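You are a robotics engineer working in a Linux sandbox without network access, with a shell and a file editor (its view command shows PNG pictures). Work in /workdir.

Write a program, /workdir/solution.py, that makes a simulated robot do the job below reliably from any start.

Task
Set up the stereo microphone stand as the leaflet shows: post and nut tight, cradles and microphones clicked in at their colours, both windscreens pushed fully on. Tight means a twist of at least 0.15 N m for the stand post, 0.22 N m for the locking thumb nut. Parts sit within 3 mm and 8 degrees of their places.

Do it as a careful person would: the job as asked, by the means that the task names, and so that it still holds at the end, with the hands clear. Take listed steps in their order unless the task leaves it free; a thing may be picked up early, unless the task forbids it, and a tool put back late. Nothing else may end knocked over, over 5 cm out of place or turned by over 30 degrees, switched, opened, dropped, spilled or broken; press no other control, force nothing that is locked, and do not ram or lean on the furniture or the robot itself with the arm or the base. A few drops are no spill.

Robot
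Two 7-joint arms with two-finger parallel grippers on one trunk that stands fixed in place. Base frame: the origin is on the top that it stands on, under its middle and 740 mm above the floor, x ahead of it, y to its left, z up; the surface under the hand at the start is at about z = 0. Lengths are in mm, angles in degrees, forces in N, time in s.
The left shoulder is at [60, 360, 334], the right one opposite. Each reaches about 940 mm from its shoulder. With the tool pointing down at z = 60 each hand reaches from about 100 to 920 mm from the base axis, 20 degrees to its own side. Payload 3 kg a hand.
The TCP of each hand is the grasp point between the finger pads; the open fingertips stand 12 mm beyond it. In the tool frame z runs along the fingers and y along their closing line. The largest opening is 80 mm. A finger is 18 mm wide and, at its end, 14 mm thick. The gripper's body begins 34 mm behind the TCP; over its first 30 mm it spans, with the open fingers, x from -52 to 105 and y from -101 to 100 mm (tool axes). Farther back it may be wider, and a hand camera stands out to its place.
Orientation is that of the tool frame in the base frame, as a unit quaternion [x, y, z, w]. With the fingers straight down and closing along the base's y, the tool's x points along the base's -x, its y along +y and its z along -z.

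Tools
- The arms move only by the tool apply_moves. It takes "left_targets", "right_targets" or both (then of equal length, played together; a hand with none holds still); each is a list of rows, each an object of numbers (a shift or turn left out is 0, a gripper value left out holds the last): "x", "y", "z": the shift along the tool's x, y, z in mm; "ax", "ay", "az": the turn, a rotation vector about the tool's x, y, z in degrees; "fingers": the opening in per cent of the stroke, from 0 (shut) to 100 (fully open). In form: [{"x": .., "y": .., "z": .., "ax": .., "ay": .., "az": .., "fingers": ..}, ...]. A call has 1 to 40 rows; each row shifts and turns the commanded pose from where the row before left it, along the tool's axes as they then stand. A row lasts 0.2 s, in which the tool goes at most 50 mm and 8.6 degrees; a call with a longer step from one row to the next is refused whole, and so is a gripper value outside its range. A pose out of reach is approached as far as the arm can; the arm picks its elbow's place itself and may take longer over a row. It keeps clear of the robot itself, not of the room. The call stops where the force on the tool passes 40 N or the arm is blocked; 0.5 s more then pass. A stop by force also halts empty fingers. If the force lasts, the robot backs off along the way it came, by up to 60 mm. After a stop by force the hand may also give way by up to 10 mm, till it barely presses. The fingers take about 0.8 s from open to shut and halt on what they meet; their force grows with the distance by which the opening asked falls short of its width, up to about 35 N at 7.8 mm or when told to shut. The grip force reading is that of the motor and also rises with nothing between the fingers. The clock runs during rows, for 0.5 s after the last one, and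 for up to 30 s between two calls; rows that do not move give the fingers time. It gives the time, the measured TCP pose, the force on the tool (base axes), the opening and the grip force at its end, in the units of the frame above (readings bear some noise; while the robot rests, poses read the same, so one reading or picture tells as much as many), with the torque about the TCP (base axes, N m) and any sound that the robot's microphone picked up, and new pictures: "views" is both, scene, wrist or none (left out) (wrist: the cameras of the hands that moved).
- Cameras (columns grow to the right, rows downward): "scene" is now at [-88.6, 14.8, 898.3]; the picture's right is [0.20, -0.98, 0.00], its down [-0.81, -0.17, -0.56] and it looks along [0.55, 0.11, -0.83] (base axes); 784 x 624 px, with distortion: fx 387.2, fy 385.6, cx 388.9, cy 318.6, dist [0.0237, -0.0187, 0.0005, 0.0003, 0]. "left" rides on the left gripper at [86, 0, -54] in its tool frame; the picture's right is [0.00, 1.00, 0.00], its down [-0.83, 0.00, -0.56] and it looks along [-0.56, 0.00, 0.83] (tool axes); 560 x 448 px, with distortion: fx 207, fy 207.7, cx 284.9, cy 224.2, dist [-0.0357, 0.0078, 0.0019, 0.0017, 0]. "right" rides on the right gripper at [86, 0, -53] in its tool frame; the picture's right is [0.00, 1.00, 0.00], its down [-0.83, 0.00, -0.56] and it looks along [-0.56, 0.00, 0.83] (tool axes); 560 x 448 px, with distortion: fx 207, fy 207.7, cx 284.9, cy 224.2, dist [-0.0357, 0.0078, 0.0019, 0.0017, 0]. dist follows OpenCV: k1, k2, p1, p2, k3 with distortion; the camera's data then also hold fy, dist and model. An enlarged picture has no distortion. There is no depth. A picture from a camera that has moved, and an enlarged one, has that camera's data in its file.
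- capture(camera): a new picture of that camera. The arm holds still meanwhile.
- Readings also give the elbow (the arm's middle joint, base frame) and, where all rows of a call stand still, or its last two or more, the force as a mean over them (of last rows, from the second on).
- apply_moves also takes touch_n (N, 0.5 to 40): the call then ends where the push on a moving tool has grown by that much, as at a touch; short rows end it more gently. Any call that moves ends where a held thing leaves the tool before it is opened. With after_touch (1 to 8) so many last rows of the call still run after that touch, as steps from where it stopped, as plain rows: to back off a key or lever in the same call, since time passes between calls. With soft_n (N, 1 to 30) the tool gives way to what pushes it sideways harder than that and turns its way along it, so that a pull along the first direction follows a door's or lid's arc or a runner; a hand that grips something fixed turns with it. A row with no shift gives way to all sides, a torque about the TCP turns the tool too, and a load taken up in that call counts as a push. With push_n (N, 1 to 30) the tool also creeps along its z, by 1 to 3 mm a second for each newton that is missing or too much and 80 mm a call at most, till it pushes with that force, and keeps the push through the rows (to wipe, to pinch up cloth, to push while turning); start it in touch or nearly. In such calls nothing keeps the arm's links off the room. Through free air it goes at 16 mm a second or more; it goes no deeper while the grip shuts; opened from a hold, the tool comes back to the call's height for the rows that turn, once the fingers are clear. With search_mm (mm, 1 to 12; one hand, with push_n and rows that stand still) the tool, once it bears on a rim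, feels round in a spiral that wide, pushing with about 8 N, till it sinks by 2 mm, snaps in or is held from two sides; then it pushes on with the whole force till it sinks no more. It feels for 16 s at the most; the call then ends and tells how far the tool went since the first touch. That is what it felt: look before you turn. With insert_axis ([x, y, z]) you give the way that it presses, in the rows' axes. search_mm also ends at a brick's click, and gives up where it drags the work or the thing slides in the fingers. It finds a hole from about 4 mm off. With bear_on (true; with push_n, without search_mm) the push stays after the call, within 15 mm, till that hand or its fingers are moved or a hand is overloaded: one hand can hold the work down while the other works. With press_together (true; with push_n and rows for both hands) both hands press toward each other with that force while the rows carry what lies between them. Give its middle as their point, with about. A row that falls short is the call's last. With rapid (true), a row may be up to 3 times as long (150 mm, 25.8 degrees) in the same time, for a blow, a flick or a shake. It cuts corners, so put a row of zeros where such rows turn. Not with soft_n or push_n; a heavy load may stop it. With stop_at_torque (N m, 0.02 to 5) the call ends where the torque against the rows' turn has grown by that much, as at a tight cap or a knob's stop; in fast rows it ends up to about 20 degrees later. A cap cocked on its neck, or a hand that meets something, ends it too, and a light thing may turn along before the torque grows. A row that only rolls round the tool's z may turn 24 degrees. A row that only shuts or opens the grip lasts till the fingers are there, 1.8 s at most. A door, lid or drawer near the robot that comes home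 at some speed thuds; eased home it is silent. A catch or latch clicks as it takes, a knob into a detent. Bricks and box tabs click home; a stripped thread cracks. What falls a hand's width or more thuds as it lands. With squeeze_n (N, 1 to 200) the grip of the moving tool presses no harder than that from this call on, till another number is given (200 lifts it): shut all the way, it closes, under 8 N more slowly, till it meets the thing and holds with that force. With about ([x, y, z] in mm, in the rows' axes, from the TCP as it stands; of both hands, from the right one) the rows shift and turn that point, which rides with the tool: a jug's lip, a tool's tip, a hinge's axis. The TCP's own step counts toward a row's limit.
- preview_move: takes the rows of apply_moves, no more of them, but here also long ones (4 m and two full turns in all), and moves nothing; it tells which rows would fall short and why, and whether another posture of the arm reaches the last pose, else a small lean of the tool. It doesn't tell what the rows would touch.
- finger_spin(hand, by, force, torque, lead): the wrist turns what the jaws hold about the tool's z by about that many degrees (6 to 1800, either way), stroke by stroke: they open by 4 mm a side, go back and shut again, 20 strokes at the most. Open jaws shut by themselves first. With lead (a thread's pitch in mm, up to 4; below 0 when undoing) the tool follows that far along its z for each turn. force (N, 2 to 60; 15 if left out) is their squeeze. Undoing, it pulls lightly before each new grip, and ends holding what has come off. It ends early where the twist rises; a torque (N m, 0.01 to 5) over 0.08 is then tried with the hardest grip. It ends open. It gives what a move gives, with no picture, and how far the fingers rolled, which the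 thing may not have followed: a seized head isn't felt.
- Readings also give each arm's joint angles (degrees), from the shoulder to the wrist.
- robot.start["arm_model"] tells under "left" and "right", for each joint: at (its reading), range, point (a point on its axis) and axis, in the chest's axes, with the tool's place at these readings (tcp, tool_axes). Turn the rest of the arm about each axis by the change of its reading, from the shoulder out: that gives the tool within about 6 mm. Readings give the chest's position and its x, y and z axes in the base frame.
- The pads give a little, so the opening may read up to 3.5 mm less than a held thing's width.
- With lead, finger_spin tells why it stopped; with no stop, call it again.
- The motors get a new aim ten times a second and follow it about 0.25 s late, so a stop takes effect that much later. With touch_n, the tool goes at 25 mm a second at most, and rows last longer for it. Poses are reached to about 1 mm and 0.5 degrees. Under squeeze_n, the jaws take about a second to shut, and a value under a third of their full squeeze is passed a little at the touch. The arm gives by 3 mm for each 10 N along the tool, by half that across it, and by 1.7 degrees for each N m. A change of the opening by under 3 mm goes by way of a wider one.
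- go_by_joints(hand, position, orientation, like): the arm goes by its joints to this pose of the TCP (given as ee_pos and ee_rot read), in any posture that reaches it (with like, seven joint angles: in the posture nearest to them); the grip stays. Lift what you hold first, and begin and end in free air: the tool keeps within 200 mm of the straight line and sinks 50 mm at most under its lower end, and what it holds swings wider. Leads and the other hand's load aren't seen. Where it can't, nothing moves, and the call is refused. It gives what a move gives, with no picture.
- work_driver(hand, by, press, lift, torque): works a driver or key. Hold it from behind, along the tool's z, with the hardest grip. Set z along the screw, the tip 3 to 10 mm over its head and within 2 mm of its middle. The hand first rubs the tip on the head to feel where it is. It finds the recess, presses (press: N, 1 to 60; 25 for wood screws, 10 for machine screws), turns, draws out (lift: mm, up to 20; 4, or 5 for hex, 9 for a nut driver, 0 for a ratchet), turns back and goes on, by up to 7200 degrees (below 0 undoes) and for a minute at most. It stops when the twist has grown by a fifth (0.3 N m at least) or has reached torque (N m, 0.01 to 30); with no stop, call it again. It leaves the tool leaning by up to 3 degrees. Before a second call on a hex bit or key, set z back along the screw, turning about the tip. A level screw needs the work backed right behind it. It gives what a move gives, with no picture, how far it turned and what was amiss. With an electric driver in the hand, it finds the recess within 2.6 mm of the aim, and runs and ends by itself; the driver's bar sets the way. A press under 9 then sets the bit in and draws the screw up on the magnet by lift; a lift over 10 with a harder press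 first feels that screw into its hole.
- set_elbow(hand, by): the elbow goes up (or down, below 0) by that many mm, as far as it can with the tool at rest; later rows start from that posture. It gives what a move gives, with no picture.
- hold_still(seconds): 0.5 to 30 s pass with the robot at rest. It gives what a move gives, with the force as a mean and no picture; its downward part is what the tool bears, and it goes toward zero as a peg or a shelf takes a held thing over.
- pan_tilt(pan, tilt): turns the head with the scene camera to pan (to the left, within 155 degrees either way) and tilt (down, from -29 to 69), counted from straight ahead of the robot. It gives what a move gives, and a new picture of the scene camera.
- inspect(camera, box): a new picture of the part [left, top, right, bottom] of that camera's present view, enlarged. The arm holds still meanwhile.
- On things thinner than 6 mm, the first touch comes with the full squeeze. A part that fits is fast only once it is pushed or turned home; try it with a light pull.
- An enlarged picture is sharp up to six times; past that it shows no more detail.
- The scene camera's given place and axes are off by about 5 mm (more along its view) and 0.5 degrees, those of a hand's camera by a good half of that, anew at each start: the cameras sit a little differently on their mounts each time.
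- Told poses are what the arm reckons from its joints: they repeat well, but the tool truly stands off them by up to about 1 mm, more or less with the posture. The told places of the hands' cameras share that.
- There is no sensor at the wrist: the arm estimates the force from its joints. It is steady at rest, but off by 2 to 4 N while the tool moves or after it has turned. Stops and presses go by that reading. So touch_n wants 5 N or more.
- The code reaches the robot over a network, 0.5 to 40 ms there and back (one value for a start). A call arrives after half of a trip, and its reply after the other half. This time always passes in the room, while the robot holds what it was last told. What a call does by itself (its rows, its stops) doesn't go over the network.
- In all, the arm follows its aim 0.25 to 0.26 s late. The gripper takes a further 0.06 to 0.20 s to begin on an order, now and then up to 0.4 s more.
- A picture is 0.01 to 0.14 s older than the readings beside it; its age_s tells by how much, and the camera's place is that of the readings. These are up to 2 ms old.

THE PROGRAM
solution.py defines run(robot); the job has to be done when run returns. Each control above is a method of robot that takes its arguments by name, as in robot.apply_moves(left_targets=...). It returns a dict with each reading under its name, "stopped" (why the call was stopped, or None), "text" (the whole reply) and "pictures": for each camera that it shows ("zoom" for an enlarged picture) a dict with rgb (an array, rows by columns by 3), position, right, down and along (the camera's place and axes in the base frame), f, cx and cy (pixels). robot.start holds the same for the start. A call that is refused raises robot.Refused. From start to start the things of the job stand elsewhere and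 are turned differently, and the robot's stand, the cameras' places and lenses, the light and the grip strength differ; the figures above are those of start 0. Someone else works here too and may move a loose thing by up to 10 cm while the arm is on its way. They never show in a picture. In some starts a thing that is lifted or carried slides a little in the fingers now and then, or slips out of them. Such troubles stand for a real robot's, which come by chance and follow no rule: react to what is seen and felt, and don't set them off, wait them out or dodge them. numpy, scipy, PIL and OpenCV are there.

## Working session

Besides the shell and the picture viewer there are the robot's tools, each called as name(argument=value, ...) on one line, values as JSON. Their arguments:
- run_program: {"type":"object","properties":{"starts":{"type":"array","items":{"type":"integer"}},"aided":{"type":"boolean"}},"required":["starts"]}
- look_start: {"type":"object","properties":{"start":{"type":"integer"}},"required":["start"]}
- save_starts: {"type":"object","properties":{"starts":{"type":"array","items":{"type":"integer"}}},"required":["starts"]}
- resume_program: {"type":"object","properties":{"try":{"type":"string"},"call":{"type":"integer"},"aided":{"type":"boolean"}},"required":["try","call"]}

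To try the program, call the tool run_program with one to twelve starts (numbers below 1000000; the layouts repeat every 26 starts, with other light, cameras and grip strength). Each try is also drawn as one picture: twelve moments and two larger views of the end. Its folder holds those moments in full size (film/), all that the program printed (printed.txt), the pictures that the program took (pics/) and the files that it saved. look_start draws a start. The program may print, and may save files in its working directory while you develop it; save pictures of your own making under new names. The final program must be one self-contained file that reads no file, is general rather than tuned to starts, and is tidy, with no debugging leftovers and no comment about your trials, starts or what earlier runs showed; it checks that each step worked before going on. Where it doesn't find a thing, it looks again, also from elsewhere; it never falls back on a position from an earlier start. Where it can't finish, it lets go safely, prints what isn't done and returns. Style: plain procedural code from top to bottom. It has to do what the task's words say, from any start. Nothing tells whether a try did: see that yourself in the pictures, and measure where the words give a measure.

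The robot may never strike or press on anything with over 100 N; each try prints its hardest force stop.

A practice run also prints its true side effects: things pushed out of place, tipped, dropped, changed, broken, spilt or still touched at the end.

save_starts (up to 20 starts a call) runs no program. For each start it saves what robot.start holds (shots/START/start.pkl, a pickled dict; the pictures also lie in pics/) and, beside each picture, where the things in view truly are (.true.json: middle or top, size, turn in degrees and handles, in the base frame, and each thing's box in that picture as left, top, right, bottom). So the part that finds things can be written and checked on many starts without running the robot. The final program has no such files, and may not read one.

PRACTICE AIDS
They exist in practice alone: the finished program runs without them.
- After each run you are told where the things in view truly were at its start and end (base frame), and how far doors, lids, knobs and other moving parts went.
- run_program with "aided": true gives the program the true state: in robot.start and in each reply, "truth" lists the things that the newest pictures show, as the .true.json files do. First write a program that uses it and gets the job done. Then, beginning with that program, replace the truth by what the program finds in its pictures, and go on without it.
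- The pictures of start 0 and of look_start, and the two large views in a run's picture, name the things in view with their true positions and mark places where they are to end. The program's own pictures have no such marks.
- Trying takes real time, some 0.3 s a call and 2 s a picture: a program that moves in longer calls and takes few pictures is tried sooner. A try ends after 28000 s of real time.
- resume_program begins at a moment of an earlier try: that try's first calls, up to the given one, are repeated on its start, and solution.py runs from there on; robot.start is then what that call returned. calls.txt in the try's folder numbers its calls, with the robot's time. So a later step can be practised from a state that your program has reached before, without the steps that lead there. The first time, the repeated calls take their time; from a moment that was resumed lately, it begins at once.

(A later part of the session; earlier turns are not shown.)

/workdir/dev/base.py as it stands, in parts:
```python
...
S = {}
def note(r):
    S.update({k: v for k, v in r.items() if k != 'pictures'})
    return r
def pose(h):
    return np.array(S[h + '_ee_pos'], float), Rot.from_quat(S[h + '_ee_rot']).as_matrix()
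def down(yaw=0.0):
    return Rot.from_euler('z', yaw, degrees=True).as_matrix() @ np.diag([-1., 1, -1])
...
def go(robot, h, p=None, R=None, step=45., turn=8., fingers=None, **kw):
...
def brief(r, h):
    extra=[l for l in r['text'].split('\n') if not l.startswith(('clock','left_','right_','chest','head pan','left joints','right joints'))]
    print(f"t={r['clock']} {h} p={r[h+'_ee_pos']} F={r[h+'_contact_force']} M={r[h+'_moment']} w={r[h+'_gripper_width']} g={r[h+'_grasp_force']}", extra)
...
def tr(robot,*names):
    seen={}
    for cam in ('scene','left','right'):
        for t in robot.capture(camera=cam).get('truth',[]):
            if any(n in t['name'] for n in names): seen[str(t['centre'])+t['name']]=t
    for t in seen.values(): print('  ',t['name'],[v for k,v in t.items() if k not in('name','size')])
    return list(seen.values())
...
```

```bash
cd /workdir && cat dev/dims.py dev/cal1.py dev/fing.py; cat tab.py
```

```text
exec(open('dev/off.py').read())
CAL={'r':twist([0.69,1.39,-9.5,0.06,0.07,-0.11]),'l':twist([-1.08,-1.38,-3.31,-0.21,-0.12,-0.15])}
def V(run,n,h):
    v=mkview(f'runs/{run:03d}_start0/pics/{n:03d}_zoom'); v['C']=v['C']@CAL[h]; return v
def allpts(shape,eye):
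    P=[shape['points']]
    for r,z0,z1,n in shape['flanks']:
        for side in (-1,1):
            a=np.arctan2(eye[1],eye[0])+side*np.arccos(min(1,r/norm(eye[:2])))
            P.append(np.c_[np.full(n,r*np.cos(a)),np.full(n,r*np.sin(a)),z0+np.linspace(.1,.9,n)*(z1-z0)])
    return np.vstack(P)
def dims(build,k0,items,give=(1,1,.3,0.01,0.01,1),reaches=(1.5,1.5,1,1,.7,.5,.4,.3,.3),gk=2):
    from scipy.optimize import least_squares
    nk=len(k0); x=np.r_[k0,np.zeros(6*len(items))].astype(float); x0=x.copy()
    G=np.r_[[gk]*nk,np.tile(give,len(items))]
    for reach in reaches:
        s=build(*x[:nk]); M=[]
        for i,(v,T) in enumerate(items):
            T=T@twist(x[nk+6*i:nk+6*i+6]); m=find_edges(v,s,T,v['C'],reach); eye=carry(inv(T),v['C'][:3,3])
            A=allpts(s,eye); m['i']=norm(m['P'][:,None]-A,axis=2).argmin(1); m['eye']=eye; M.append(m)
        def res(x):
            s=build(*x[:nk])
            return np.concatenate([((project(v,carry(T@twist(x[nk+6*i:nk+6*i+6]),allpts(s,m['eye'])[m['i']]))-m['at'])*m['n']).sum(1)/m['scale']*m['weight'] for i,((v,T),m) in enumerate(zip(items,M))]+[(x-x0)/G*.1])
        x=least_squares(res,x,loss='cauchy',f_scale=reach*.3,max_nfev=6,diff_step=None).x
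    print(build.__name__,x[:nk],'\n',x[nk:].reshape(-1,6))
    return [cv2.rotate(draw(v,build(*x[:nk]),T@twist(x[nk+6*i:nk+6*i+6])),cv2.ROTATE_180) for i,(v,T) in enumerate(items)]
def foot(rt,rs,zs,rb,zb,zl,zb0):
    s=new_shape(); add_circle(s,rt,42); add_solid(s,np.vstack([circle(rt,42,20),circle(rt,38,20)]))
    add_circle(s,rs,zs); add_cylinder(s,rs,zl,zs); add_circle(s,rs,zl); add_circle(s,rb,zb); add_cylinder(s,rb,zb0,zb); add_circle(s,rb,zb0); return s
def post(rt,rs,zs,rb,zb):
    s=new_shape(); add_circle(s,rt,114); add_solid(s,np.vstack([circle(rt,114,20),circle(rt,100,20)]))
    add_circle(s,rs,zs); add_cylinder(s,rs,zb,zs); add_circle(s,rb,zb); add_cylinder(s,rb,0,zb,40); return s
def nut(r,rh,z0):
    s=new_shape(); add_circle(s,r,16);add_circle(s,rh,16); add_circle(s,r,z0); add_cylinder(s,r,z0,16); return s
def ring(r,rh,z0):
    s=new_shape(); add_circle(s,r,9);add_circle(s,rh,9); add_circle(s,r,z0); add_cylinder(s,r,z0,9); return s
def boxe(s,lo,hi,n=6):
    c=box_corners(lo,hi); add_solid(s,c)
    for i in range(8):
        for b in (1,2,4):
            if not i&b: add_line(s,c[i],c[i|b],n)
def cradle(w,l,zp,zf,sw,sl,ti,fi,h):
    s=new_shape(); boxe(s,(-sw,-sl,0),(sw,sl,zp)); add_solid(s,box_corners((-w,-l,zp),(w,l,zf)))
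    add_loop(s,[(-w,-l,zp),(w,-l,zp),(w,l,zp),(-w,l,zp)],8)
    for a in (-1,1):
        add_solid(s,box_corners((a*ti,-l,zf),(a*w,l,h))); add_line(s,(a*w,-l,h),(a*w,l,h),10); add_line(s,(a*ti,-l,h),(a*ti,l,h),10)
        add_line(s,(-fi,a*l,zf),(fi,a*l,zf),6)
        for b in (-1,1): add_line(s,(a*w,b*l,zp),(a*w,b*l,h),10)
    return s
def bar(w,t,pw,ph,b0,b1,rh,px):
    s=new_shape(); boxe(s,(-100,-w,0),(100,w,t),40); add_circle(s,rh,t)
    for a in (-1,1):
        boxe(s,(a*px-pw,-pw,t),(a*px+pw,pw,ph))
        for b in (b0,b1): add_line(s,(a*b,-w,t),(a*b,w,t),10)
    return s
def mic(r,b0,b1,h0,h1):
    s=new_shape(); add_cylinder(s,r,-60,h1,40)
    for z in (-60,b0,b1,h0,h1): add_circle(s,r,z)
    return s
def screen(r,rc,rb,zb,ze,re):
    s=new_shape(); add_cylinder(s,r,0,38,20); add_circle(s,r,0); add_circle(s,rc,0); add_circle(s,re,ze); return s
if __name__=='__main__':
    I=[]
    I+=dims(foot,[4,4.75,40,13,30,31,23],[(V(7,14,'l'),frame((526.4,69.8,8.3)))])
    I+=dims(post,[4,4.75,112,11.5,90],[(V(7,27,'r'),frame((393,-90,14)))])
    I+=dims(nut,[16,5.2,4],[(V(7,11,'l'),frame((587.5,387,8.4)))])
    I+=dims(cradle,[13.5,16,15,22,10,10,12,5,38],[(V(7,n,'l'),frame((489.5,374,8.4))@turn('z',-38)) for n in (3,6,8)])
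    I+=dims(bar,[14,9,5,20,40,56,5.5,75],[(V(7,n,'l'),frame((397.5,300,20.4))@turn('z',90)) for n in (20,23)])
    I+=dims(mic,[10,-52,-30,44,64],[(V(7,33,'r'),frame((538,-214,31))@turn('y',90))],(.3,1,1,1,.01,.01))
    I+=dims(screen,[18,12.5,10,3,44,16.5],[(V(7,30,'r'),frame((390,-217,32))@turn('y',90)),(V(12,308,'r'),frame((607,141,177.6))@turn('z',-2.4)@turn('y',90))],(.3,1,1,1,.01,.01))
    I+=dims(ring,[16,5.2,0],[(V(5,8,'l'),frame((386.5,-8,8.4)))])
    sheet([cv2.resize(i,None,fx=.85,fy=.85,interpolation=cv2.INTER_AREA) for i in I],4)
exec(open('dev/off.py').read())
from scipy.optimize import least_squares
def stud(k=np.zeros(6)):
    s=new_shape()
    add_circle(s,4.0+k[0],0,48); add_solid(s,np.vstack([circle(4.0+k[0],0,20),circle(4+k[0],-2,20)]))
    add_circle(s,4.7+k[1],-1.6+k[2],32); add_cylinder(s,4.7+k[1],-13,-1.6+k[2],8)
    add_circle(s,12.5+k[3],-15+k[4],32)
    return s
K=np.zeros(6)
out={}
for st in (0,14,21):
    P,D=pickle.load(open(f'runs/008_start{st}/cal.pkl','rb'))
    ims=[]
    for h in ('right','left'):
        obs=[];S=stud(K)
        for d in D:
            if d[0]!=h or d[1]!='stud': continue
            v=mkview(d[3]); T=frame(P)
            for r,stp in ((9,.6),(1,.2)):
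                g=grid(r,stp,v['C'][:3,0],v['C'][:3,1]); T=frame(g[edge_scores(v,S,T,g,stp).argmax()])@T
            x,met=adjust(lambda x:[(v,S,T@frame(x),v['C'])],[5,5,5],[.6,.4,.3,.3])
            T=T@frame(x); u=project(v,T[:3,3])
            obs.append((v,u,frame(*d[2])))
        def cam(v,k):
            return dict(v,f=v['f']*(1+k[9]/100),fy=v['fy']*(1+k[10]/100)),v['C']@twist(k[3:9])
        def res(k):
            return np.concatenate([(project(cam(v,k)[0],k[:3],cam(v,k)[1])-x[:2])*norm(v['C'][:3,3]-P)/v['f'] for v,x,T in obs]+[k[9:]*W])
        for W in (0.01,100):
            r=least_squares(res,np.r_[P,np.zeros(8)],loss='soft_l1',f_scale=.3); k=r.x
            print(st,h,k,'rms',np.sqrt((r.fun**2).mean()).round(3))
        print(' res',r.fun)
        out[st,h]=k
        def scene(x):
            s=stud(K+x[:6]); 
            return [(v,s,frame(k[:3]+v['C'][:3,:2]@(x[6+2*i:8+2*i]-r.fun[2*i:2*i+2])),v['C']@twist(k[3:9])) for i,(v,_,_) in enumerate(obs)]
        x,met=adjust(scene,[1]*6+[.2]*32,[1,1,.6,.4,.3,.3]); print(' dims',K+x[:6],met.mean())
        K=K+x[:6]*.5
        for e,o in zip(scene(x),obs): ims.append(cv2.getRectSubPix(draw(*e),(200,200),tuple(o[1]-[0,40])))
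    if st==0: sheet(ims[:16],8)
pickle.dump(out,open('dev/cal_out.pkl','wb'))
exec(open('dev/off.py').read())
from scipy.optimize import least_squares
K=pickle.load(open('dev/cal_out.pkl','rb'))
def ray(v,C,u):
    return C[:3,:3]@np.array([(u[0]-v['cx'])/v['f'],(u[1]-v['cy'])/v['fy'],1])
cams=[]
for st in (0,14,21):
    P,D=pickle.load(open(f'runs/008_start{st}/cal.pkl','rb'))
    for h in ('right','left'):
        M=twist(np.mean([untwist(inv(frame(*d[2]))@mkview(d[4])['C']) for d in D if d[0]==h and d[1]=='stud'],0))
        vs=[(mkview(d[3]),40) for d in D if d[0]==h and d[1]=='finger']
        if st==0 and h=='right': vs.append((mkview('runs/007_start0/pics/040_zoom'),0))
        cams.append((M@twist(K[st,h][3:9]),vs)); print(st,h,untwist(M),cams[-1][0][:3,3], vs[0][0]['f'],D[0][4]['f'])
C,vs=cams[0]; v=vs[0][0]
for n,u,x in (('A',(183,163),-9),('B',(275,162),-9),('C',(337,287),9),('D',(230,288),9),('E',(350,286),9),('F',(290,400),9),('G',(415,285),9),('H',(347,400),9),('s0',(277,158),-9),('s1',(433,0),-10.3),('n0',(337,282),9),('n1',(560,105),10.3),('o0',(432,285),9),('o1',(560,190),10)):
    r=ray(v,C,(559-u[0],444-u[1])); print(n,C[:3,3]+r*(x-C[0,3])/r[0],end=' ')
print()
def fingers(k,half):
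    hx,zt,yb,ye,yg,yi,a0,a1,b0,b1,c0,c1=k
    s=new_shape()
    for g in (-1,1):
        L=lambda a,b,n:add_line(s,(a[0],g*(half+a[1]),a[2]),(b[0],g*(half+b[1]),b[2]),n)
        L((-hx,0.5,zt),(-hx,7.5,zt),10); L((hx,0.5,zt),(hx,7.5,zt),10)
        L((-hx,yb,zt),(hx,yb,zt),16); L((hx,ye,-6),(hx,ye,8),16); L((hx,yg,-6),(hx,yg,8),16)
        L((-hx,yi,zt),(-4.5,yi,zt),6)
        L((-9,a0,-10),(-10.2,a1,-20),14); L((9,b0,-10),(10.2,b1,-20),14); L((9,c0,-10),(10.2,c1,-20),14)
    return s
k0=np.array([8.8,-6.15,8.4,9.2,14.1,0.2,11,17.3,10,15.7,17.5,22.8])
x=np.r_[k0,np.zeros(36)]; x0=x.copy(); G=np.r_[[2]*5,.1,[2]*6,np.tile([1,1,2,.1,.1,.1],6)]; I4=np.eye(4)
for i,(C,vs) in enumerate(cams):
    g=(grid(4,.5)[:,None]+np.arange(-4,5)[:,None]*UP).reshape(-1,3)
    sc=sum(edge_scores(dict(v,C=C),fingers(k0,hf),I4,-g@C[:3,:3].T,.5) for v,hf in vs); x[12+6*i:15+6*i]=g[sc.argmax()]
for reach in (.7,.7,.5,.3,.2,.2):
    s=[[find_edges(v,fingers(x[:12],hf),I4,C@twist(x[12+6*i:18+6*i]),reach) for v,hf in [(dict(v,C=C),hf) for v,hf in vs]] for i,(C,vs) in enumerate(cams)]
    for (C,vs),ms in zip(cams,s):
        for (v,hf),m in zip(vs,ms): m['i']=norm(m['P'][:,None]-fingers(x[:12],hf)['points'],axis=2).argmin(1)
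    def res(x):
        return np.concatenate([((project(v,fingers(x[:12],hf)['points'][m['i']],C@twist(x[12+6*i:18+6*i]))-m['at'])*m['n']).sum(1)/m['scale']*m['weight'] for i,((C,vs),ms) in enumerate(zip(cams,s)) for (v,hf),m in zip(vs,ms)]+[(x-x0)/G*.1])
    r=least_squares(res,x,loss='cauchy',f_scale=reach*.3,max_nfev=5); x=r.x
print(x[:12],np.median(abs(r.fun))); print(x[12:].reshape(6,6))
sheet([cv2.resize(cv2.rotate(draw(v,fingers(x[:12],hf),I4,C@twist(x[12+6*i:18+6*i])),cv2.ROTATE_180),None,fx=.7,fy=.7,interpolation=cv2.INTER_AREA) for i,(C,vs) in enumerate(cams) for v,hf in vs if i in (0,4)],5)
import json,collections,pickle
T=collections.defaultdict(list)
for s in range(26):
    seen={}
    for c in ('scene','left','right'):
        for t in json.load(open(f'shots/{s}/pics/000_{c}.true.json'))['things']:
            seen[(t['name'],tuple(t['centre']))]=t
    for t in seen.values(): T[t['name']].append((s,t))
for n,l in T.items():
    print('==',n,len(l), set(tuple(t['size']) for s,t in l), set(k for s,t in l for k in t)-{'name','centre','size','yaw','tilt','foot_top_z','box'})
    if any(w in n for w in ('microphone','ring','bar','foam','post','nut')):
        print('; '.join(f"{s}:{[int(v) for v in t['centre']]} y{int(t['yaw'])} t{t['tilt']}".replace(', ',',') for s,t in l))
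```

View /workdir/start0/pics/000_scene.png

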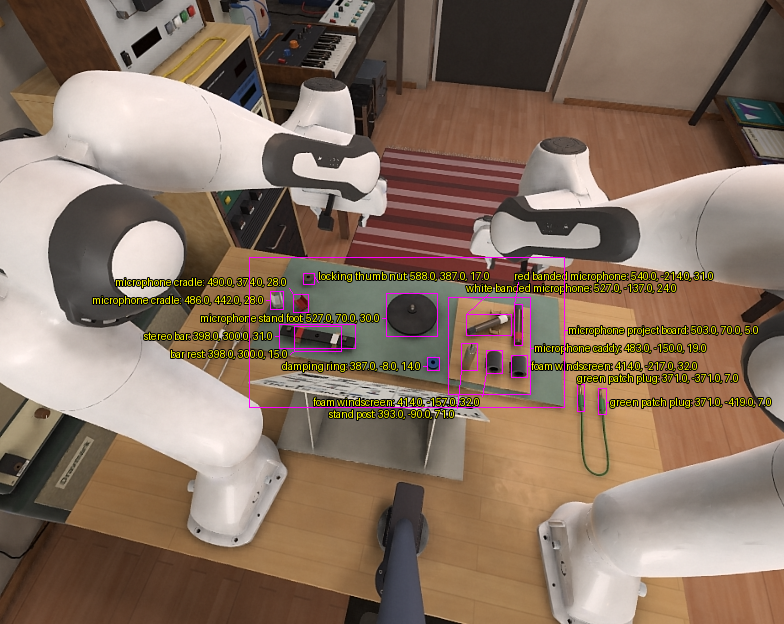

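```bash
cd /workdir && python3 tab.py; cat shots/0/pics/000_scene.true.json | head -c 5000; echo; cat solution.py | tail -40; python3 -c "
import pickle
s=pickle.load(open('shots/0/start.pkl','rb'))
print({k:v for k,v in s.items() if k not in ('pictures',)})
print({k:{a:b for a,b in v.items() if a!='rgb'} for k,v in s['pictures'].items()})
"
```

```text
== microphone stand foot 26 {(140.0, 140.0, 42.0)} set()
0:[527,70,30] y-155 t0; 1:[484,40,30] y11 t0; 2:[444,69,30] y68 t0; 3:[441,13,30] y118 t0; 4:[502,67,30] y-110 t0; 5:[455,4,30] y-97 t0; 6:[468,-30,30] y90 t0; 7:[517,67,30] y86 t0; 8:[468,70,30] y90 t0; 9:[474,44,30] y-11 t0; 10:[471,73,30] y90 t0; 11:[546,-44,30] y-97 t0; 12:[522,35,30] y90 t0; 13:[518,70,30] y90 t0; 14:[638,70,30] y-147 t0; 15:[434,100,30] y4 t0; 16:[526,4,30] y94 t0; 17:[521,-3,30] y155 t0; 18:[411,-20,30] y-53 t0; 19:[542,17,30] y144 t0; 20:[437,78,30] y-11 t0; 21:[593,67,30] y84 t0; 22:[529,92,30] y167 t0; 23:[613,91,30] y72 t0; 24:[522,-4,30] y69 t0; 25:[646,-20,30] y-22 t0
== damping ring 26 {(32.0, 32.0, 9.0)} set()
0:[387,-8,14] y-93 t0; 1:[577,193,14] y-135 t0; 2:[481,438,14] y92 t0; 3:[500,170,14] y50 t0; 4:[603,333,14] y-61 t0; 5:[465,301,14] y-75 t0; 6:[556,267,14] y-27 t0; 7:[378,164,14] y-91 t0; 8:[533,205,14] y-123 t0; 9:[595,280,14] y35 t0; 10:[576,129,14] y121 t0; 11:[648,130,14] y96 t0; 12:[525,184,14] y170 t0; 13:[410,176,14] y-103 t0; 14:[700,225,14] y110 t0; 15:[640,17,14] y-169 t0; 16:[550,186,14] y59 t0; 17:[637,169,14] y-83 t0; 18:[426,334,14] y38 t0; 19:[600,352,14] y115 t0; 20:[632,116,14] y113 t0; 21:[604,343,14] y67 t0; 22:[661,95,14] y165 t0; 23:[637,383,14] y-45 t0; 24:[657,-68,14] y142 t0; 25:[491,-98,14] y-65 t0
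== stereo bar 26 {(200.0, 28.0, 20.0)} set()
0:[398,300,31] y90 t0; 1:[460,286,31] y90 t0; 2:[398,300,31] y90 t0; 3:[402,246,31] y90 t0; 4:[400,282,31] y90 t0; 5:[398,200,31] y90 t0; 6:[398,200,31] y90 t0; 7:[406,314,31] y90 t0; 8:[398,300,31] y90 t0; 9:[409,247,31] y89 t0; 10:[402,304,31] y90 t0; 11:[398,200,31] y90 t0; 12:[450,265,31] y90 t0; 13:[448,300,31] y90 t0; 14:[448,300,31] y90 t0; 15:[398,300,31] y90 t0; 16:[353,216,31] y91 t0; 17:[404,220,31] y90 t0; 18:[348,200,31] y90 t0; 19:[448,250,31] y90 t0; 20:[398,300,31] y90 t0; 21:[398,300,31] y90 t0; 22:[398,300,31] y90 t0; 23:[448,300,31] y90 t0; 24:[402,215,31] y90 t0; 25:[456,212,31] y90 t0
== foam windscreen 52 {(36.0, 36.0, 48.0)} set()
0:[414,-217,32] y90 t90; 0:[414,-157,32] y90 t90; 1:[476,-231,32] y90 t90; 1:[476,-171,32] y90 t90; 2:[414,-217,32] y90 t90; 2:[414,-157,32] y90 t90; 3:[421,-271,32] y91 t90; 3:[421,-211,32] y90 t90; 4:[415,-235,32] y90 t90; 4:[415,-175,32] y90 t90; 5:[414,-317,32] y90 t90; 5:[414,-257,32] y90 t90; 6:[414,-317,32] y90 t90; 6:[414,-257,32] y90 t90; 7:[426,-203,32] y91 t90; 7:[425,-143,32] y91 t90; 8:[414,-217,32] y90 t90; 8:[414,-157,32] y90 t90; 9:[420,-270,32] y90 t90; 9:[421,-210,32] y90 t90; 10:[415,-213,32] y90 t90; 10:[415,-153,32] y90 t90; 11:[414,-317,32] y90 t90; 11:[414,-257,32] y90 t90; 12:[470,-252,32] y91 t90; 12:[470,-192,32] y91 t90; 13:[464,-217,32] y90 t90; 13:[464,-157,32] y90 t90; 14:[464,-217,32] y90 t90; 14:[464,-157,32] y90 t90; 15:[414,-217,32] y90 t90; 15:[414,-157,32] y90 t90; 16:[375,-301,32] y91 t90; 16:[375,-241,32] y91 t90; 17:[423,-297,32] y91 t90; 17:[423,-237,32] y91 t90; 18:[364,-317,32] y90 t90; 18:[364,-257,32] y90 t90; 19:[464,-267,32] y90 t90; 19:[464,-207,32] y90 t90; 20:[414,-217,32] y90 t90; 20:[414,-157,32] y90 t90; 21:[414,-217,32] y90 t90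; 21:[414,-157,32] y90 t90; 22:[414,-217,32] y90 t90; 22:[414,-157,32] y90 t90; 23:[464,-217,32] y90 t90; 23:[464,-157,32] y90 t90; 24:[419,-301,32] y90 t90; 24:[419,-241,32] y90 t90; 25:[469,-305,32] y90 t90; 25:[469,-245,32] y90 t90
== stand post 26 {(23.0, 23.0, 114.0)} set()
0:[393,-90,71] y90 t0; 1:[455,-104,71] y90 t0; 2:[393,-90,71] y90 t0; 3:[399,-144,71] y90 t0; 4:[394,-108,71] y90 t0; 5:[393,-190,71] y90 t0; 6:[393,-190,71] y90 t0; 7:[404,-76,71] y90 t0; 8:[393,-90,71] y90 t0; 9:[400,-143,71] y89 t0; 10:[395,-86,71] y90 t0; 11:[393,-190,71] y90 t0; 12:[448,-125,71] y90 t0; 13:[443,-90,71] y90 t0; 14:[443,-90,71] y90 t0; 15:[393,-90,71] y90 t0; 16:[353,-174,71] y91 t0; 17:[402,-170,71] y90 t0; 18:[343,-190,71] y90 t0; 19:[443,-140,71] y90 t0; 20:[393,-90,71] y90 t0; 21:[393,-90,71] y90 t0; 22:[393,-90,71] y90 t0; 23:[443,-90,71] y90 t0; 24:[398,-175,71] y90 t0; 25:[449,-178,71] y90 t0
== locking thumb nut 26 {(32.0, 32.0, 16.0)} set()
0:[588,387,17] y102 t0; 1:[711,201,17] y5 t0; 2:[578,226,17] y-87 t0; 3:[618,226,17] y67 t0; 4:[575,274,17] y-45 t0; 5:[542,212,17] y-149 t0; 6:[511,101,17] y-31 t0; 7:[546,309,17] y90 t0; 8:[585,294,17] y81 t0; 9:[654,204,17] y126 t0; 10:[630,258,17] y-114 t0; 11:[594,191,17] y-65 t0; 12:[584,147,17] y-179 t0; 13:[704,215,17] y-43 t0; 14:[625,328,17] y-41 t0; 15:[536,289,17] y-77 t0; 16:[577,134,17] y-1 t0; 17:[583,227,17] y37 t0; 18:[552,201,17] y-32 t0; 19:[691,142,17] y93 t0; 20:[601,217,17] y178 t0; 21:[620,257,17] y9 t0; 22:[649,262,17] y28 t0; 23:[700,252,17] y-24 t0; 24:[610,278,17] y145 t0; 25:[592,189,17] y163 t0
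== microphone cradle 52 {(27.0, 32.0, 38.0)} set()
0:[486,442,28] y-60 t0; 0:[490,374,28] y-38 t0; 1:[552,262,28] y-67 t0; 1:[640,245,28] y125 t0; 2:[499,347,28] y-142 t0; 2:[488,275,28] y90 t0; 3:[473,267,28] y24 t0; 3:[493,221,28] y90 t0; 4:[467,321,28] y179 t0; 4:[467,253,28] y164 t0; 5:[519,325,28] y15 t0; 5:[478,164,28] y-11 t0; 6:[469,258,28] y110 t0; 6:[452,92,28] y43 t0; 7:[488,401,28] y-109 t0; 7:[529,219,28] y156 t0; 8:[474,382,28] y54 t0; 8:[505,268,28] y111 t0; 9:[475,272,28] y56 t0; 9:[514,205,28] y-104 t0; 10:[484,411,28] y-39 t0; 10:[520,324,28] y129 t0; 11:[470,224,28] y-40 t0; 11:[469,73,28] y-110 t0; 12:[559,370,28] y-17 t0; 12:[545,302,28] y38 t0; 13:[557,290,28] y76 t0; 13:[536,211,28] y-112 t0; 14:[551,363,28] y41 t0; 14:[551,235,28] y-1 t0; 15:[474,412,28] y131 t0; 15:[488,275,28] y90 t0; 16:[475,333,28] y-64 t0; 16:[467,171,28] y53 t0; 17:[499,303,28] y-20 t0; 17:[514,203,28] y86 t0; 18:[410,229,28] y84 t0; 18:[415,122,28] y-101 t0; 19:[546,256,28] y126 t0; 19:[548,154,28] y61 t0; 20:[549,395,28] y-34 t0; 20:[467,281,28] y-156 t0; 21:[507,321,28] y109 t0; 21:[507,260,28] y-22 t0; 22:[471,310,28] y178 t0; 22:[519,279,28] y152 t0; 23:[538,345,28] y90 t0; 23:[566,280,28] y-97 t0; 24:[487,316,28] y56 t0; 24:[490,162,28] y65 t0; 25:[547,257,28] y90 t0; 25:[565,118,28] y-164 t0
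== white banded microphone 26 {(20.0, 124.0, 20.0)} set()
0:[527,-137,24] y-145 t11; 1:[665,-152,24] y-19 t11; 2:[540,-154,31] y90 t7; 3:[547,-207,31] y90 t7; 4:[530,-163,24] y39 t4; 5:[540,-254,31] y90 t7; 6:[599,-236,24] y-103 t10; 7:[583,-105,24] y-56 t11; 8:[599,-113,24] y-111 t11; 9:[578,-163,24] y-35 t11; 10:[570,-105,24] y-50 t11; 11:[597,-224,24] y33 t11; 12:[596,-188,31] y90 t7; 13:[583,-109,24] y120 t11; 14:[580,-120,24] y-99 t11; 15:[529,-118,24] y-96 t11; 16:[537,-195,24] y-142 t11; 17:[549,-192,24] y-13 t11; 18:[433,-264,24] y6 t11; 19:[586,-166,24] y168 t11; 20:[584,-117,24] y-159 t11; 21:[606,-144,24] y32 t11; 22:[540,-154,31] y90 t7; 23:[594,-108,24] y-113 t11; 24:[545,-238,31] y90 t7; 25:[584,-207,24] y-94 t11
== red banded microphone 26 {(20.0, 124.0, 20.0)} set()
0:[540,-214,31] y90 t7; 1:[664,-295,22] y9 t57; 2:[536,-294,19] y78 t0; 3:[619,-335,19] y161 t11; 4:[565,-340,19] y-27 t169; 5:[547,-359,23] y-4 t4; 6:[566,-372,19] y93 t1; 7:[570,-241,23] y37 t37; 8:[565,-247,24] y-130 t11; 9:[561,-296,24] y-91 t11; 10:[568,-268,23] y16 t13; 11:[529,-427,19] y74 t33; 12:[591,-360,19] y72 t11; 13:[693,-194,19] y-177 t11; 14:[575,-255,23] y1 t12; 15:[521,-265,19] y-84 t1; 16:[501,-296,31] y91 t7; 17:[643,-289,19] y176 t11; 18:[496,-414,19] y-155 t79; 19:[590,-264,31] y90 t7; 20:[565,-270,19] y103 t2; 21:[564,-298,21] y179 t12; 22:[570,-297,19] y-100 t0; 23:[578,-291,19] y72 t87; 24:[545,-298,31] y90 t7; 25:[639,-279,24] y-85 t5
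== microphone caddy 26 {(200.0, 260.0, 19.0)} set()
0:[483,-150,19] y90 t0; 1:[545,-164,19] y90 t0; 2:[483,-150,19] y90 t0; 3:[490,-204,19] y90 t0; 4:[484,-168,19] y90 t0; 5:[483,-250,19] y90 t0; 6:[483,-250,19] y90 t0; 7:[494,-135,19] y90 t0; 8:[483,-150,19] y90 t0; 9:[490,-204,19] y89 t0; 10:[484,-147,19] y90 t0; 11:[483,-250,19] y90 t0; 12:[539,-185,19] y90 t0; 13:[533,-150,19] y90 t0; 14:[533,-150,19] y90 t0; 15:[483,-150,19] y90 t0; 16:[444,-233,19] y91 t0; 17:[492,-229,19] y90 t0; 18:[433,-250,19] y90 t0; 19:[533,-200,19] y90 t0; 20:[483,-150,19] y90 t0; 21:[483,-150,19] y90 t0; 22:[483,-150,19] y90 t0; 23:[533,-150,19] y90 t0; 24:[488,-235,19] y90 t0; 25:[538,-238,19] y90 t0
== bar rest 26 {(112.0, 50.0, 12.0)} set()
0:[398,300,15] y90 t0; 1:[460,286,15] y90 t0; 2:[398,300,15] y90 t0; 3:[402,246,15] y90 t0; 4:[400,282,15] y90 t0; 5:[398,200,15] y90 t0; 6:[398,200,15] y90 t0; 7:[406,314,15] y90 t0; 8:[398,300,15] y90 t0; 9:[409,247,15] y89 t0; 10:[402,304,15] y90 t0; 11:[398,200,15] y90 t0; 12:[450,265,15] y90 t0; 13:[448,300,15] y90 t0; 14:[448,300,15] y90 t0; 15:[398,300,15] y90 t0; 16:[353,216,15] y91 t0; 17:[404,220,15] y90 t0; 18:[348,200,15] y90 t0; 19:[448,250,15] y90 t0; 20:[398,300,15] y90 t0; 21:[398,300,15] y90 t0; 22:[398,300,15] y90 t0; 23:[448,300,15] y90 t0; 24:[402,215,15] y90 t0; 25:[456,212,15] y90 t0
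== microphone project board 25 {(800.0, 330.0, 9.0)} set()
0:[503,70,5] y90 t0; 1:[565,56,5] y90 t0; 2:[503,70,5] y90 t0; 3:[509,16,5] y90 t0; 4:[504,52,5] y90 t0; 5:[503,-30,5] y90 t0; 6:[503,-30,5] y90 t0; 7:[513,85,5] y90 t0; 8:[503,70,5] y90 t0; 9:[512,16,5] y89 t0; 10:[506,73,5] y90 t0; 11:[503,-30,5] y90 t0; 12:[557,36,5] y90 t0; 13:[553,70,5] y90 t0; 14:[553,70,5] y90 t0; 15:[503,70,5] y90 t0; 16:[461,-13,5] y91 t0; 17:[511,-9,5] y90 t0; 18:[453,-30,5] y90 t0; 20:[503,70,5] y90 t0; 21:[503,70,5] y90 t0; 22:[503,70,5] y90 t0; 23:[553,70,5] y90 t0; 24:[507,-15,5] y90 t0; 25:[560,-18,5] y90 t0
== green patch plug 39 {(14.0, 14.0, 68.0)} set()
== microphone stand leaflet 11 {(420.0, 193.0, 265.0)} set()
1:[275,83,133] y89 t0; 2:[221,121,133] y90 t0; 3:[213,33,133] y94 t0; 4:[229,110,133] y90 t0; 7:[223,61,133] y90 t0; 8:[224,79,133] y89 t0; 9:[214,33,133] y89 t0; 12:[263,79,133] y94 t0; 15:[214,86,133] y87 t0; 17:[212,-59,133] y92 t0; 23:[272,17,133] y92 t0
{"time_s": 0.0, "things": [{"name": "microphone stand foot", "centre": [527.0, 70.0, 30.0], "size": [140.0, 140.0, 42.0], "yaw": -155.0, "tilt": 0, "foot_top_z": [9.0, 51.0], "box": [386, 293, 437, 336]}, {"name": "damping ring", "centre": [387.0, -8.0, 14.0], "size": [32.0, 32.0, 9.0], "yaw": -93.0, "tilt": 0, "foot_top_z": [9.0, 18.0], "box": [427, 357, 439, 370]}, {"name": "stereo bar", "centre": [398.0, 300.0, 31.0], "size": [200.0, 28.0, 20.0], "yaw": 90.0, "tilt": 0, "foot_top_z": [21.0, 41.0], "box": [279, 324, 355, 348]}, {"name": "foam windscreen", "centre": [414.0, -217.0, 32.0], "size": [36.0, 36.0, 48.0], "yaw": 90.0, "tilt": 90, "foot_top_z": [12.0, 52.0], "box": [511, 355, 527, 377]}, {"name": "foam windscreen", "centre": [414.0, -157.0, 32.0], "size": [36.0, 36.0, 48.0], "yaw": 90.0, "tilt": 90, "foot_top_z":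 [12.0, 52.0], "box": [486, 350, 502, 373]}, {"name": "stand post", "centre": [393.0, -90.0, 71.0], "size": [23.0, 23.0, 114.0], "yaw": 90.0, "tilt": 0, "foot_top_z": [14.0, 128.0], "box": [461, 343, 477, 370]}, {"name": "locking thumb nut", "centre": [588.0, 387.0, 17.0], "size": [32.0, 32.0, 16.0], "yaw": 102.0, "tilt": 0, "foot_top_z": [9.0, 25.0], "box": [303, 273, 314, 284]}, {"name": "microphone cradle", "centre": [486.0, 442.0, 28.0], "size": [27.0, 32.0, 38.0], "yaw": -60.0, "tilt": 0, "foot_top_z": [9.0, 47.0], "box": [270, 291, 283, 309]}, {"name": "white banded microphone", "centre": [527.0, -137.0, 24.0], "size": [20.0, 124.0, 20.0], "yaw": -145.0, "tilt": 11, "foot_top_z": [12.0, 36.0], "box": [466, 314, 511, 335]}, {"name": "microphone cradle", "centre": [490.0, 374.0, 28.0], "size": [27.0, 32.0, 38.0], "yaw": -38.0, "tilt": 0, "foot_top_z": [9.0, 47.0], "box": [293, 294, 308, 312]}, {"name": "red banded microphone", "centre": [540.0, -214.0, 31.0], "size": [20.0, 124.0, 20.0], "yaw": 90.0, "tilt": 7, "foot_top_z": [20.0, 42.0], "box": [514, 304, 522, 345]}, {"name": "microphone caddy", "centre": [483.0, -150.0, 19.0], "size": [200.0, 260.0, 19.0], "yaw": 90.0, "tilt": 0, "foot_top_z": [9.0, 28.0], "box": [448, 297, 530, 394]}, {"name": "bar rest", "centre": [398.0, 300.0, 15.0], "size": [112.0, 50.0, 12.0], "yaw": 90.0, "tilt": 0, "foot_top_z": [9.0, 21.0], "box": [294, 326, 341, 351]}, {"name": "microphone project board", "centre": [503.0, 70.0, 5.0], "size": [800.0, 330.0, 9.0], "yaw": 90.0, "tilt": 0, "foot_top_z": [0.0, 9.0], "box": [249, 257, 564, 407]}, {"name": "green patch plug", "centre": [371.0, -371.0, 7.0], "size": [14.0, 14.0, 68.0], "yaw": 71.0, "tilt": 90, "foot_top_z": [0.0, 14.0], "box": [577, 384, 584, 411]}, {"name": "green patch plug",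 "centre": [371.0, -419.0, 7.0], "size": [14.0, 14.0, 68.0], "yaw": -71.0, "tilt": 90, "foot_top_z": [0.0, 14.0], "box": [598, 388, 606, 414]}]}
def over(robot,h,p,R):
    p=np.array(p,float)
    go(robot,h,[p[0],p[1],max(pose(h)[0][2],p[2]+20)],R); go(robot,h,p+[0,0,10],R); go(robot,h,p+[0,0,4],R); go(robot,h,p,R)
def probe(robot,h,n,d=1,lim=8):
    f0=S[h+'_contact_force'][2]; o=[]
    for i in range(n):
        r=note(robot.apply_moves(**{h+'_targets':[{'z':d},{},{}]}))
        ex=[l for l in r['text'].split('\n') if not l.startswith(('clock','left_','right_','chest','head pan','left joints','right joints'))]
        o.append(f"{r[h+'_ee_pos'][2]}:{r[h+'_contact_force'][2]}"+(str(ex) if ex else ''))
        if r[h+'_contact_force'][2]-f0>lim: break
    print(' '.join(o)); brief(r,h)
def run(robot):
    note(robot.start); h='right'
    p,R=pose(h); R=Rot.from_euler('z',-0.6,degrees=True).as_matrix()@R
    p=p+[0,-0.35,1.55]; n=np.array([0.9986,-0.0525,0]); d=np.array([0.0525,0.9986,0])
    go(robot,h,p+n*4,R); go(robot,h,p,R)
    RL=Rot.from_euler('z',-3+12,degrees=True).as_matrix()@Rot.from_euler('x',-87,degrees=True).as_matrix()@down(0)
    G=np.array([531.4,143.8,208])-n*9+d*7
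    go(robot,'left',G+d*120+[0,0,60],RL); go(robot,'left',G+d*40,RL,fingers=0); go(robot,'left',G+[0,0,4],RL,step=10); brief(go(robot,'left',G,RL,step=10),'left')
    def m(rows,h='right',**kw):
        r=note(robot.apply_moves(**{h+'_targets':rows+[{},{}]},**kw))
        return ''.join(l[6:] for l in r['text'].split('\n') if 'heard' in l)
    def st(h='right'): return f"{S[h+'_ee_pos']}{S[h+'_contact_force']}".replace(' ','')
    def press(): print('press',m([{'z':0,'y':-1}]*7,'left'),st('left'))
    def unpress(): print('unpress',m([{'y':1}]*7,'left'))
    s=m([{'x':1}]*11); print('near',s,st())
    for i in range(5):
        s=m([{'x':.5}]*6); print('in',s,st())
    press(); unpress()
    for hold in (0,1):
      for k,g in (('y',1),('y',-1),('z',1),('z',-1)):
        if hold: press()
        a=st()
        for i in range(10):
            s=m([{k:.3*g}])
            if s: break
        print(hold,k,g,i+1,s,a,st(),m([{k:-.3*g}]*(i+1)))
        if not hold: press()
        unpress()
    tr(robot,'foam','red banded','stereo','post')
{'stopped': None, 'text': 'clock: 0.0\nleft_ee_pos: [554.0, 248.7, 301.3]\nleft_ee_rot: [0.0, 1.0, 0.0, 0.0]\nleft_contact_force: [0.0, 0.0, 0.0]\nleft_moment: [0.0, 0.0, 0.0]\nleft_gripper_width: 80.0\nleft_grasp_force: 0.0\nleft_joint angles: [7.8, -5.0, 4.8, 129.2, 0.5, 55.8, 12.3]\nleft_elbow: [113.0, 346.0, 655.9]\nright_ee_pos: [518.4, -139.5, 266.0]\nright_ee_rot: [0.0, 1.0, 0.0, 0.0]\nright_contact_force: [0.0, 0.0, 0.0]\nright_moment: [0.0, 0.0, 0.0]\nright_gripper_width: 80.0\nright_grasp_force: 0.0\nright_joint angles: [20.1, -2.0, 5.5, 131.3, 0.2, 50.7, 25.5]\nright_elbow: [124.0, -328.1, 653.1]\nchest position: [0.1, -0.0, 333.9]\nchest axes: [[1.0, 0.0004, 0.0], [-0.0004, 1.0, 0.0], [0.0, 0.0, 1.0]]\nhead pan, tilt: [11.8, 56.1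]', 'clock': 0.0, 'left_ee_pos': [554.0, 248.7, 301.3], 'left_ee_rot': [0.0, 1.0, 0.0, 0.0], 'left_contact_force': [0.0, 0.0, 0.0], 'left_moment': [0.0, 0.0, 0.0], 'left_gripper_width': 80.0, 'left_grasp_force': 0.0, 'left_joint angles': [7.8, -5.0, 4.8, 129.2, 0.5, 55.8, 12.3], 'left_elbow': [113.0, 346.0, 655.9], 'right_ee_pos': [518.4, -139.5, 266.0], 'right_ee_rot': [0.0, 1.0, 0.0, 0.0], 'right_contact_force': [0.0, 0.0, 0.0], 'right_moment': [0.0, 0.0, 0.0], 'right_gripper_width': 80.0, 'right_grasp_force': 0.0, 'right_joint angles': [20.1, -2.0, 5.5, 131.3, 0.2, 50.7, 25.5], 'right_elbow': [124.0, -328.1, 653.1], 'chest position': [0.1, -0.0, 333.9], 'chest axes': [[1.0, 0.0004, 0.0], [-0.0004, 1.0, 0.0], [0.0, 0.0, 1.0]], 'head pan, tilt': [11.8, 56.1], 'arm_model': {'left': {'at': [7.85, -5.02, 4.79, 129.21, 0.49, 55.84, 12.29], 'range': [[-164.0, 164.0], [-99.0, 99.0], [-164.0, 164.0], [6.0, 174.0], [-164.0, 164.0], [-33.0, 179.0], [-209.0, 119.0]], 'point': [[60.0, 360.0, 0.0], [60.0, 360.0, 0.0], [32.6, 363.8, 314.8], [112.8, 345.8, 322.0], [468.2, 267.3, 174.4], [468.2, 267.3, 174.4], [554.1, 248.5, 67.3]], 'axis': [[0.0, 0.0, -1.0], [0.1366, 0.9906, 0.0], [0.0866, -0.0119, -0.9962], [0.2185, 0.9758, 0.0073], [-0.8079, 0.1767, 0.5622], [0.2138, 0.9769, 0.0002], [0.0007, -0.0004, 1.0]], 'slides': [False, False, False, False, False, False, False], 'tcp': [554.0, 248.6, -32.7], 'tool_axes': [[-1.0, 0.0009, 0.0007], [0.0009, 1.0, 0.0004], [-0.0007, 0.0004, -1.0]]}, 'right': {'at': [20.14, -1.99, 5.51, 131.33, 0.23, 50.68, 25.51], 'range': [[-164.0, 164.0], [-99.0, 99.0], [-164.0, 164.0], [6.0, 174.0], [-164.0, 164.0], [-33.0, 179.0], [-209.0, 119.0]], 'point': [[60.0, -360.0, 0.0], [60.0, -360.0, 0.0], [49.7, -363.8, 315.8], [124.0, -328.1, 318.7], [439.1, -177.5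, 139.0], [439.1, -177.5, 139.0], [518.5, -139.6, 32.0]], 'axis': [[0.0, 0.0, 1.0], [-0.3443, 0.9388, 0.0], [-0.0327, -0.012, 0.9994], [-0.4328, 0.9015, -0.0033], [0.698, 0.3328, -0.634], [-0.4305, 0.9026, -0.0002], [-0.0003, -0.0003, -1.0]], 'slides': [False, False, False, False, False, False, False], 'tcp': [518.5, -139.7, -68.0], 'tool_axes': [[-1.0, 0.0002, 0.0003], [0.0002, 1.0, -0.0003], [-0.0003, -0.0003, -1.0]]}}}
{'scene': {'position': array([-88.6,  14.8, 898.3]), 'right': array([ 0.2047, -0.9788,  0.    ]), 'down': array([-0.8123, -0.1699, -0.5579]), 'along': array([ 0.5461,  0.1142, -0.8299]), 'f': 387.2, 'cx': 388.9, 'cy': 318.6, 'fy': 385.6, 'dist': array([ 0.0237, -0.0187,  0.0005,  0.0003,  0.    ]), 'model': 'radial', 'age_s': 0.024}, 'right': {'position': array([ 433.1, -139.8,  319.4]), 'right': array([ 6.e-04,  1.e+00, -4.e-04]), 'down': array([ 8.265e-01, -2.000e-04,  5.630e-01]), 'along': array([ 5.630e-01, -8.000e-04, -8.265e-01]), 'f': 207.0, 'cx': 284.9, 'cy': 224.2, 'fy': 207.7, 'dist': array([-0.0357,  0.0078,  0.0019,  0.0017,  0.    ]), 'model': 'radial', 'age_s': 0.021}, 'left': {'position': array([467.6, 248.6, 354.7]), 'right': array([ 0.0012,  1.    , -0.    ]), 'down': array([ 0.8268, -0.0011,  0.5625]), 'along': array([ 5.625e-01, -8.000e-04, -8.268e-01]), 'f': 207.0, 'cx': 284.9, 'cy': 224.2, 'fy': 207.7, 'dist': array([-0.0357,  0.0078,  0.0019,  0.0017,  0.    ]), 'model': 'radial', 'age_s': 0.05}}Traceback (most recent call last):
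  File "/workdir/tab.py", line 10, in <module>
    print('==',n,len(l), set(tuple(t['size']) for s,t in l), set(k for s,t in l for k in t)-{'name','centre','size','yaw','tilt','foot_top_z','box'})
                         ~~~^^^^^^^^^^^^^^^^^^^^^^^^^^^^^^^
  File "/workdir/tab.py", line 10, in <genexpr>
    print('==',n,len(l), set(tuple(t['size']) for s,t in l), set(k for s,t in l for k in t)-{'name','centre','size','yaw','tilt','foot_top_z','box'})
                                   ~^^^^^^^^
KeyError: 'size'
```

```bash
cd /workdir && ls runs/007_start0/pics | grep png | tr '\n' ' '; ls runs/012_start0/pics | grep zoom.png | tr '\n' ' '; cat mont.py; python3 mont.py m0.png 4 0.8 runs/007_start0/pics/{003,011,014,020,027,030,033}_zoom.png runs/012_start0/pics/308_zoom.png
```

```text
000_left.png 000_right.png 000_scene.png 002_left.png 003_zoom.png 004_left.png 006_zoom.png 007_left.png 008_zoom.png 009_left.png 011_zoom.png 013_left.png 014_zoom.png 015_left.png 017_zoom.png 019_left.png 020_zoom.png 021_left.png 023_zoom.png 025_right.png 027_zoom.png 029_right.png 030_zoom.png 031_right.png 033_zoom.png 035_left.png 035_scene.png 037_left.png 039_left.png 040_zoom.png 232_zoom.png 248_zoom.png 256_zoom.png 291_zoom.png 308_zoom.png 354_zoom.png import sys,cv2,numpy as np
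# usage: mont.py out cols scale [rot] files...
out,cols,sc=sys.argv[1],int(sys.argv[2]),float(sys.argv[3]); fs=sys.argv[4:]
rot=fs[0]=='rot'
if rot: fs=fs[1:]
a=[]
for f in fs:
    x=cv2.imread(f)
    if rot: x=cv2.rotate(x,cv2.ROTATE_180)
    x=cv2.resize(x,None,fx=sc,fy=sc,interpolation=cv2.INTER_AREA if sc<1 else cv2.INTER_CUBIC)
    cv2.putText(x,'/'.join(f.replace('/pics','').split('/')[-2:])[:-4],(3,14),0,0.45,(0,255,255),1); a.append(x)
H=max(x.shape[0] for x in a);W=max(x.shape[1] for x in a)
a=[np.pad(x,((0,H-x.shape[0]),(0,W-x.shape[1]),(0,0))) for x in a]
while len(a)%cols: a.append(a[0]*0)
cv2.imwrite(out,np.vstack([np.hstack(a[i:i+cols]) for i in range(0,len(a),cols)]))
```

View /workdir/m0.png

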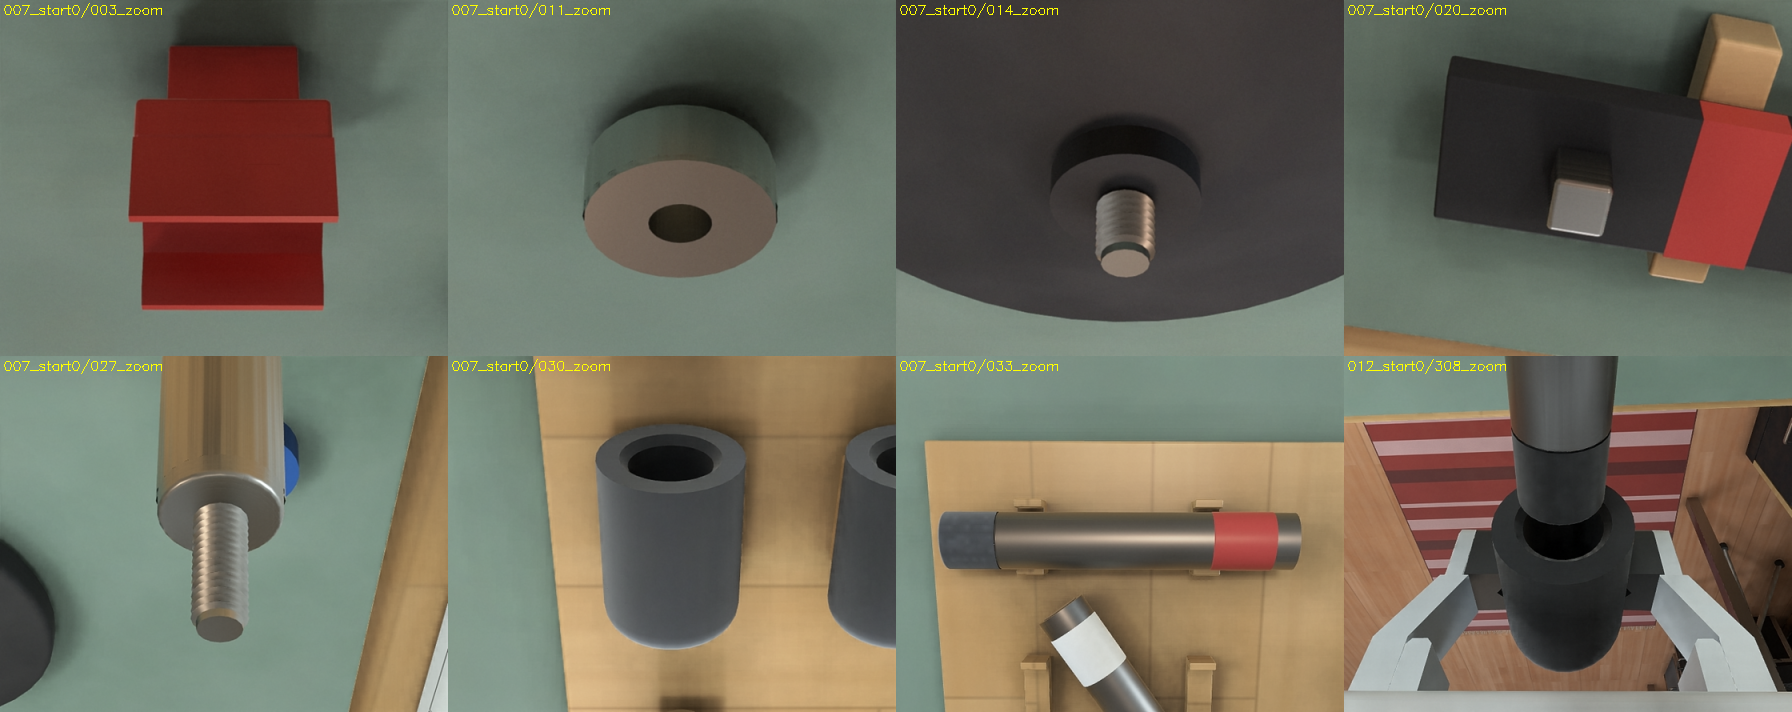

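```bash
cd /workdir && cp dev/base.py solution.py && cat >> solution.py <<'EOF'
def run(robot):
    note(robot.start); h='right'
    p,R=pose(h); R=Rot.from_euler('z',-0.6,degrees=True).as_matrix()@R
    p=p+[0,-0.35,1.55]; n=np.array([0.9986,-0.0525,0]); d=np.array([0.0525,0.9986,0])
    go(robot,h,p+n*4,R); go(robot,h,p,R)
    RL=Rot.from_euler('z',-3+12,degrees=True).as_matrix()@Rot.from_euler('x',-87,degrees=True).as_matrix()@down(0)
    G=np.array([531.4,143.8,207])-n*9+d*7
    go(robot,'left',G+d*120+[0,0,60],RL); go(robot,'left',G+d*40,RL,fingers=0); go(robot,'left',G+[0,0,4],RL,step=10); brief(go(robot,'left',G,RL,step=10),'left')
    def m(rows,h='right',**kw):
        r=note(robot.apply_moves(**{h+'_targets':rows+[{},{},{}]},**kw))
        return ''.join(l[6:] for l in r['text'].split('\n') if 'heard' in l)
    def st(h='right'): return f"{S[h+'_ee_pos']}{S[h+'_contact_force']}".replace(' ','')
    N=[0]
    def press():
        m([],'left'); f0=S['left_contact_force'][2]; s=''
        for i in range(16):
            s+=m([{'y':.5}],'left'); N[0]+=1
            if S['left_contact_force'][2]-f0>7: break
        print('  press',s,round(S['left_contact_force'][2]-f0,1),S['left_ee_pos'][2])
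    def unpress(): 
        s=m([{'y':-.5}]*N[0],'left'); N[0]=0
        if s: print('  unpress',s)
    s=m([{'x':1}]*11); print('near',s,st())
    for i in range(4):
        s=m([{'x':.5}]*6); print('in',s,st())
    press(); unpress()
    for hold,sq in ((0,200),(1,200),(0,2)):
      if sq<200: print('squeeze',m([{'fingers':0},{},{},{}],squeeze_n=sq),S['right_gripper_width'],S['right_grasp_force'])
      for k,g in (('y',1),('y',-1),('z',1),('z',-1)):
        if hold: press()
        m([]); p0=pose(h)[0]; f0=np.array(S['right_contact_force']); df=0*f0
        for i in range(9):
            s=m([{k:.3*g}])
            if s: break
            df=np.array(S['right_contact_force'])-f0
        print(hold,sq,k,g,round(.3*(i+1),1),s,(pose(h)[0]-p0).round(1),df.round(1),m([{k:-.3*g}]*(i+1)))
        if not hold: press()
        unpress()
    print('open',m([{'fingers':60}],squeeze_n=200),st())
    tr(robot,'foam','red banded','stereo','post')
EOF
```

```text
(no output)
```

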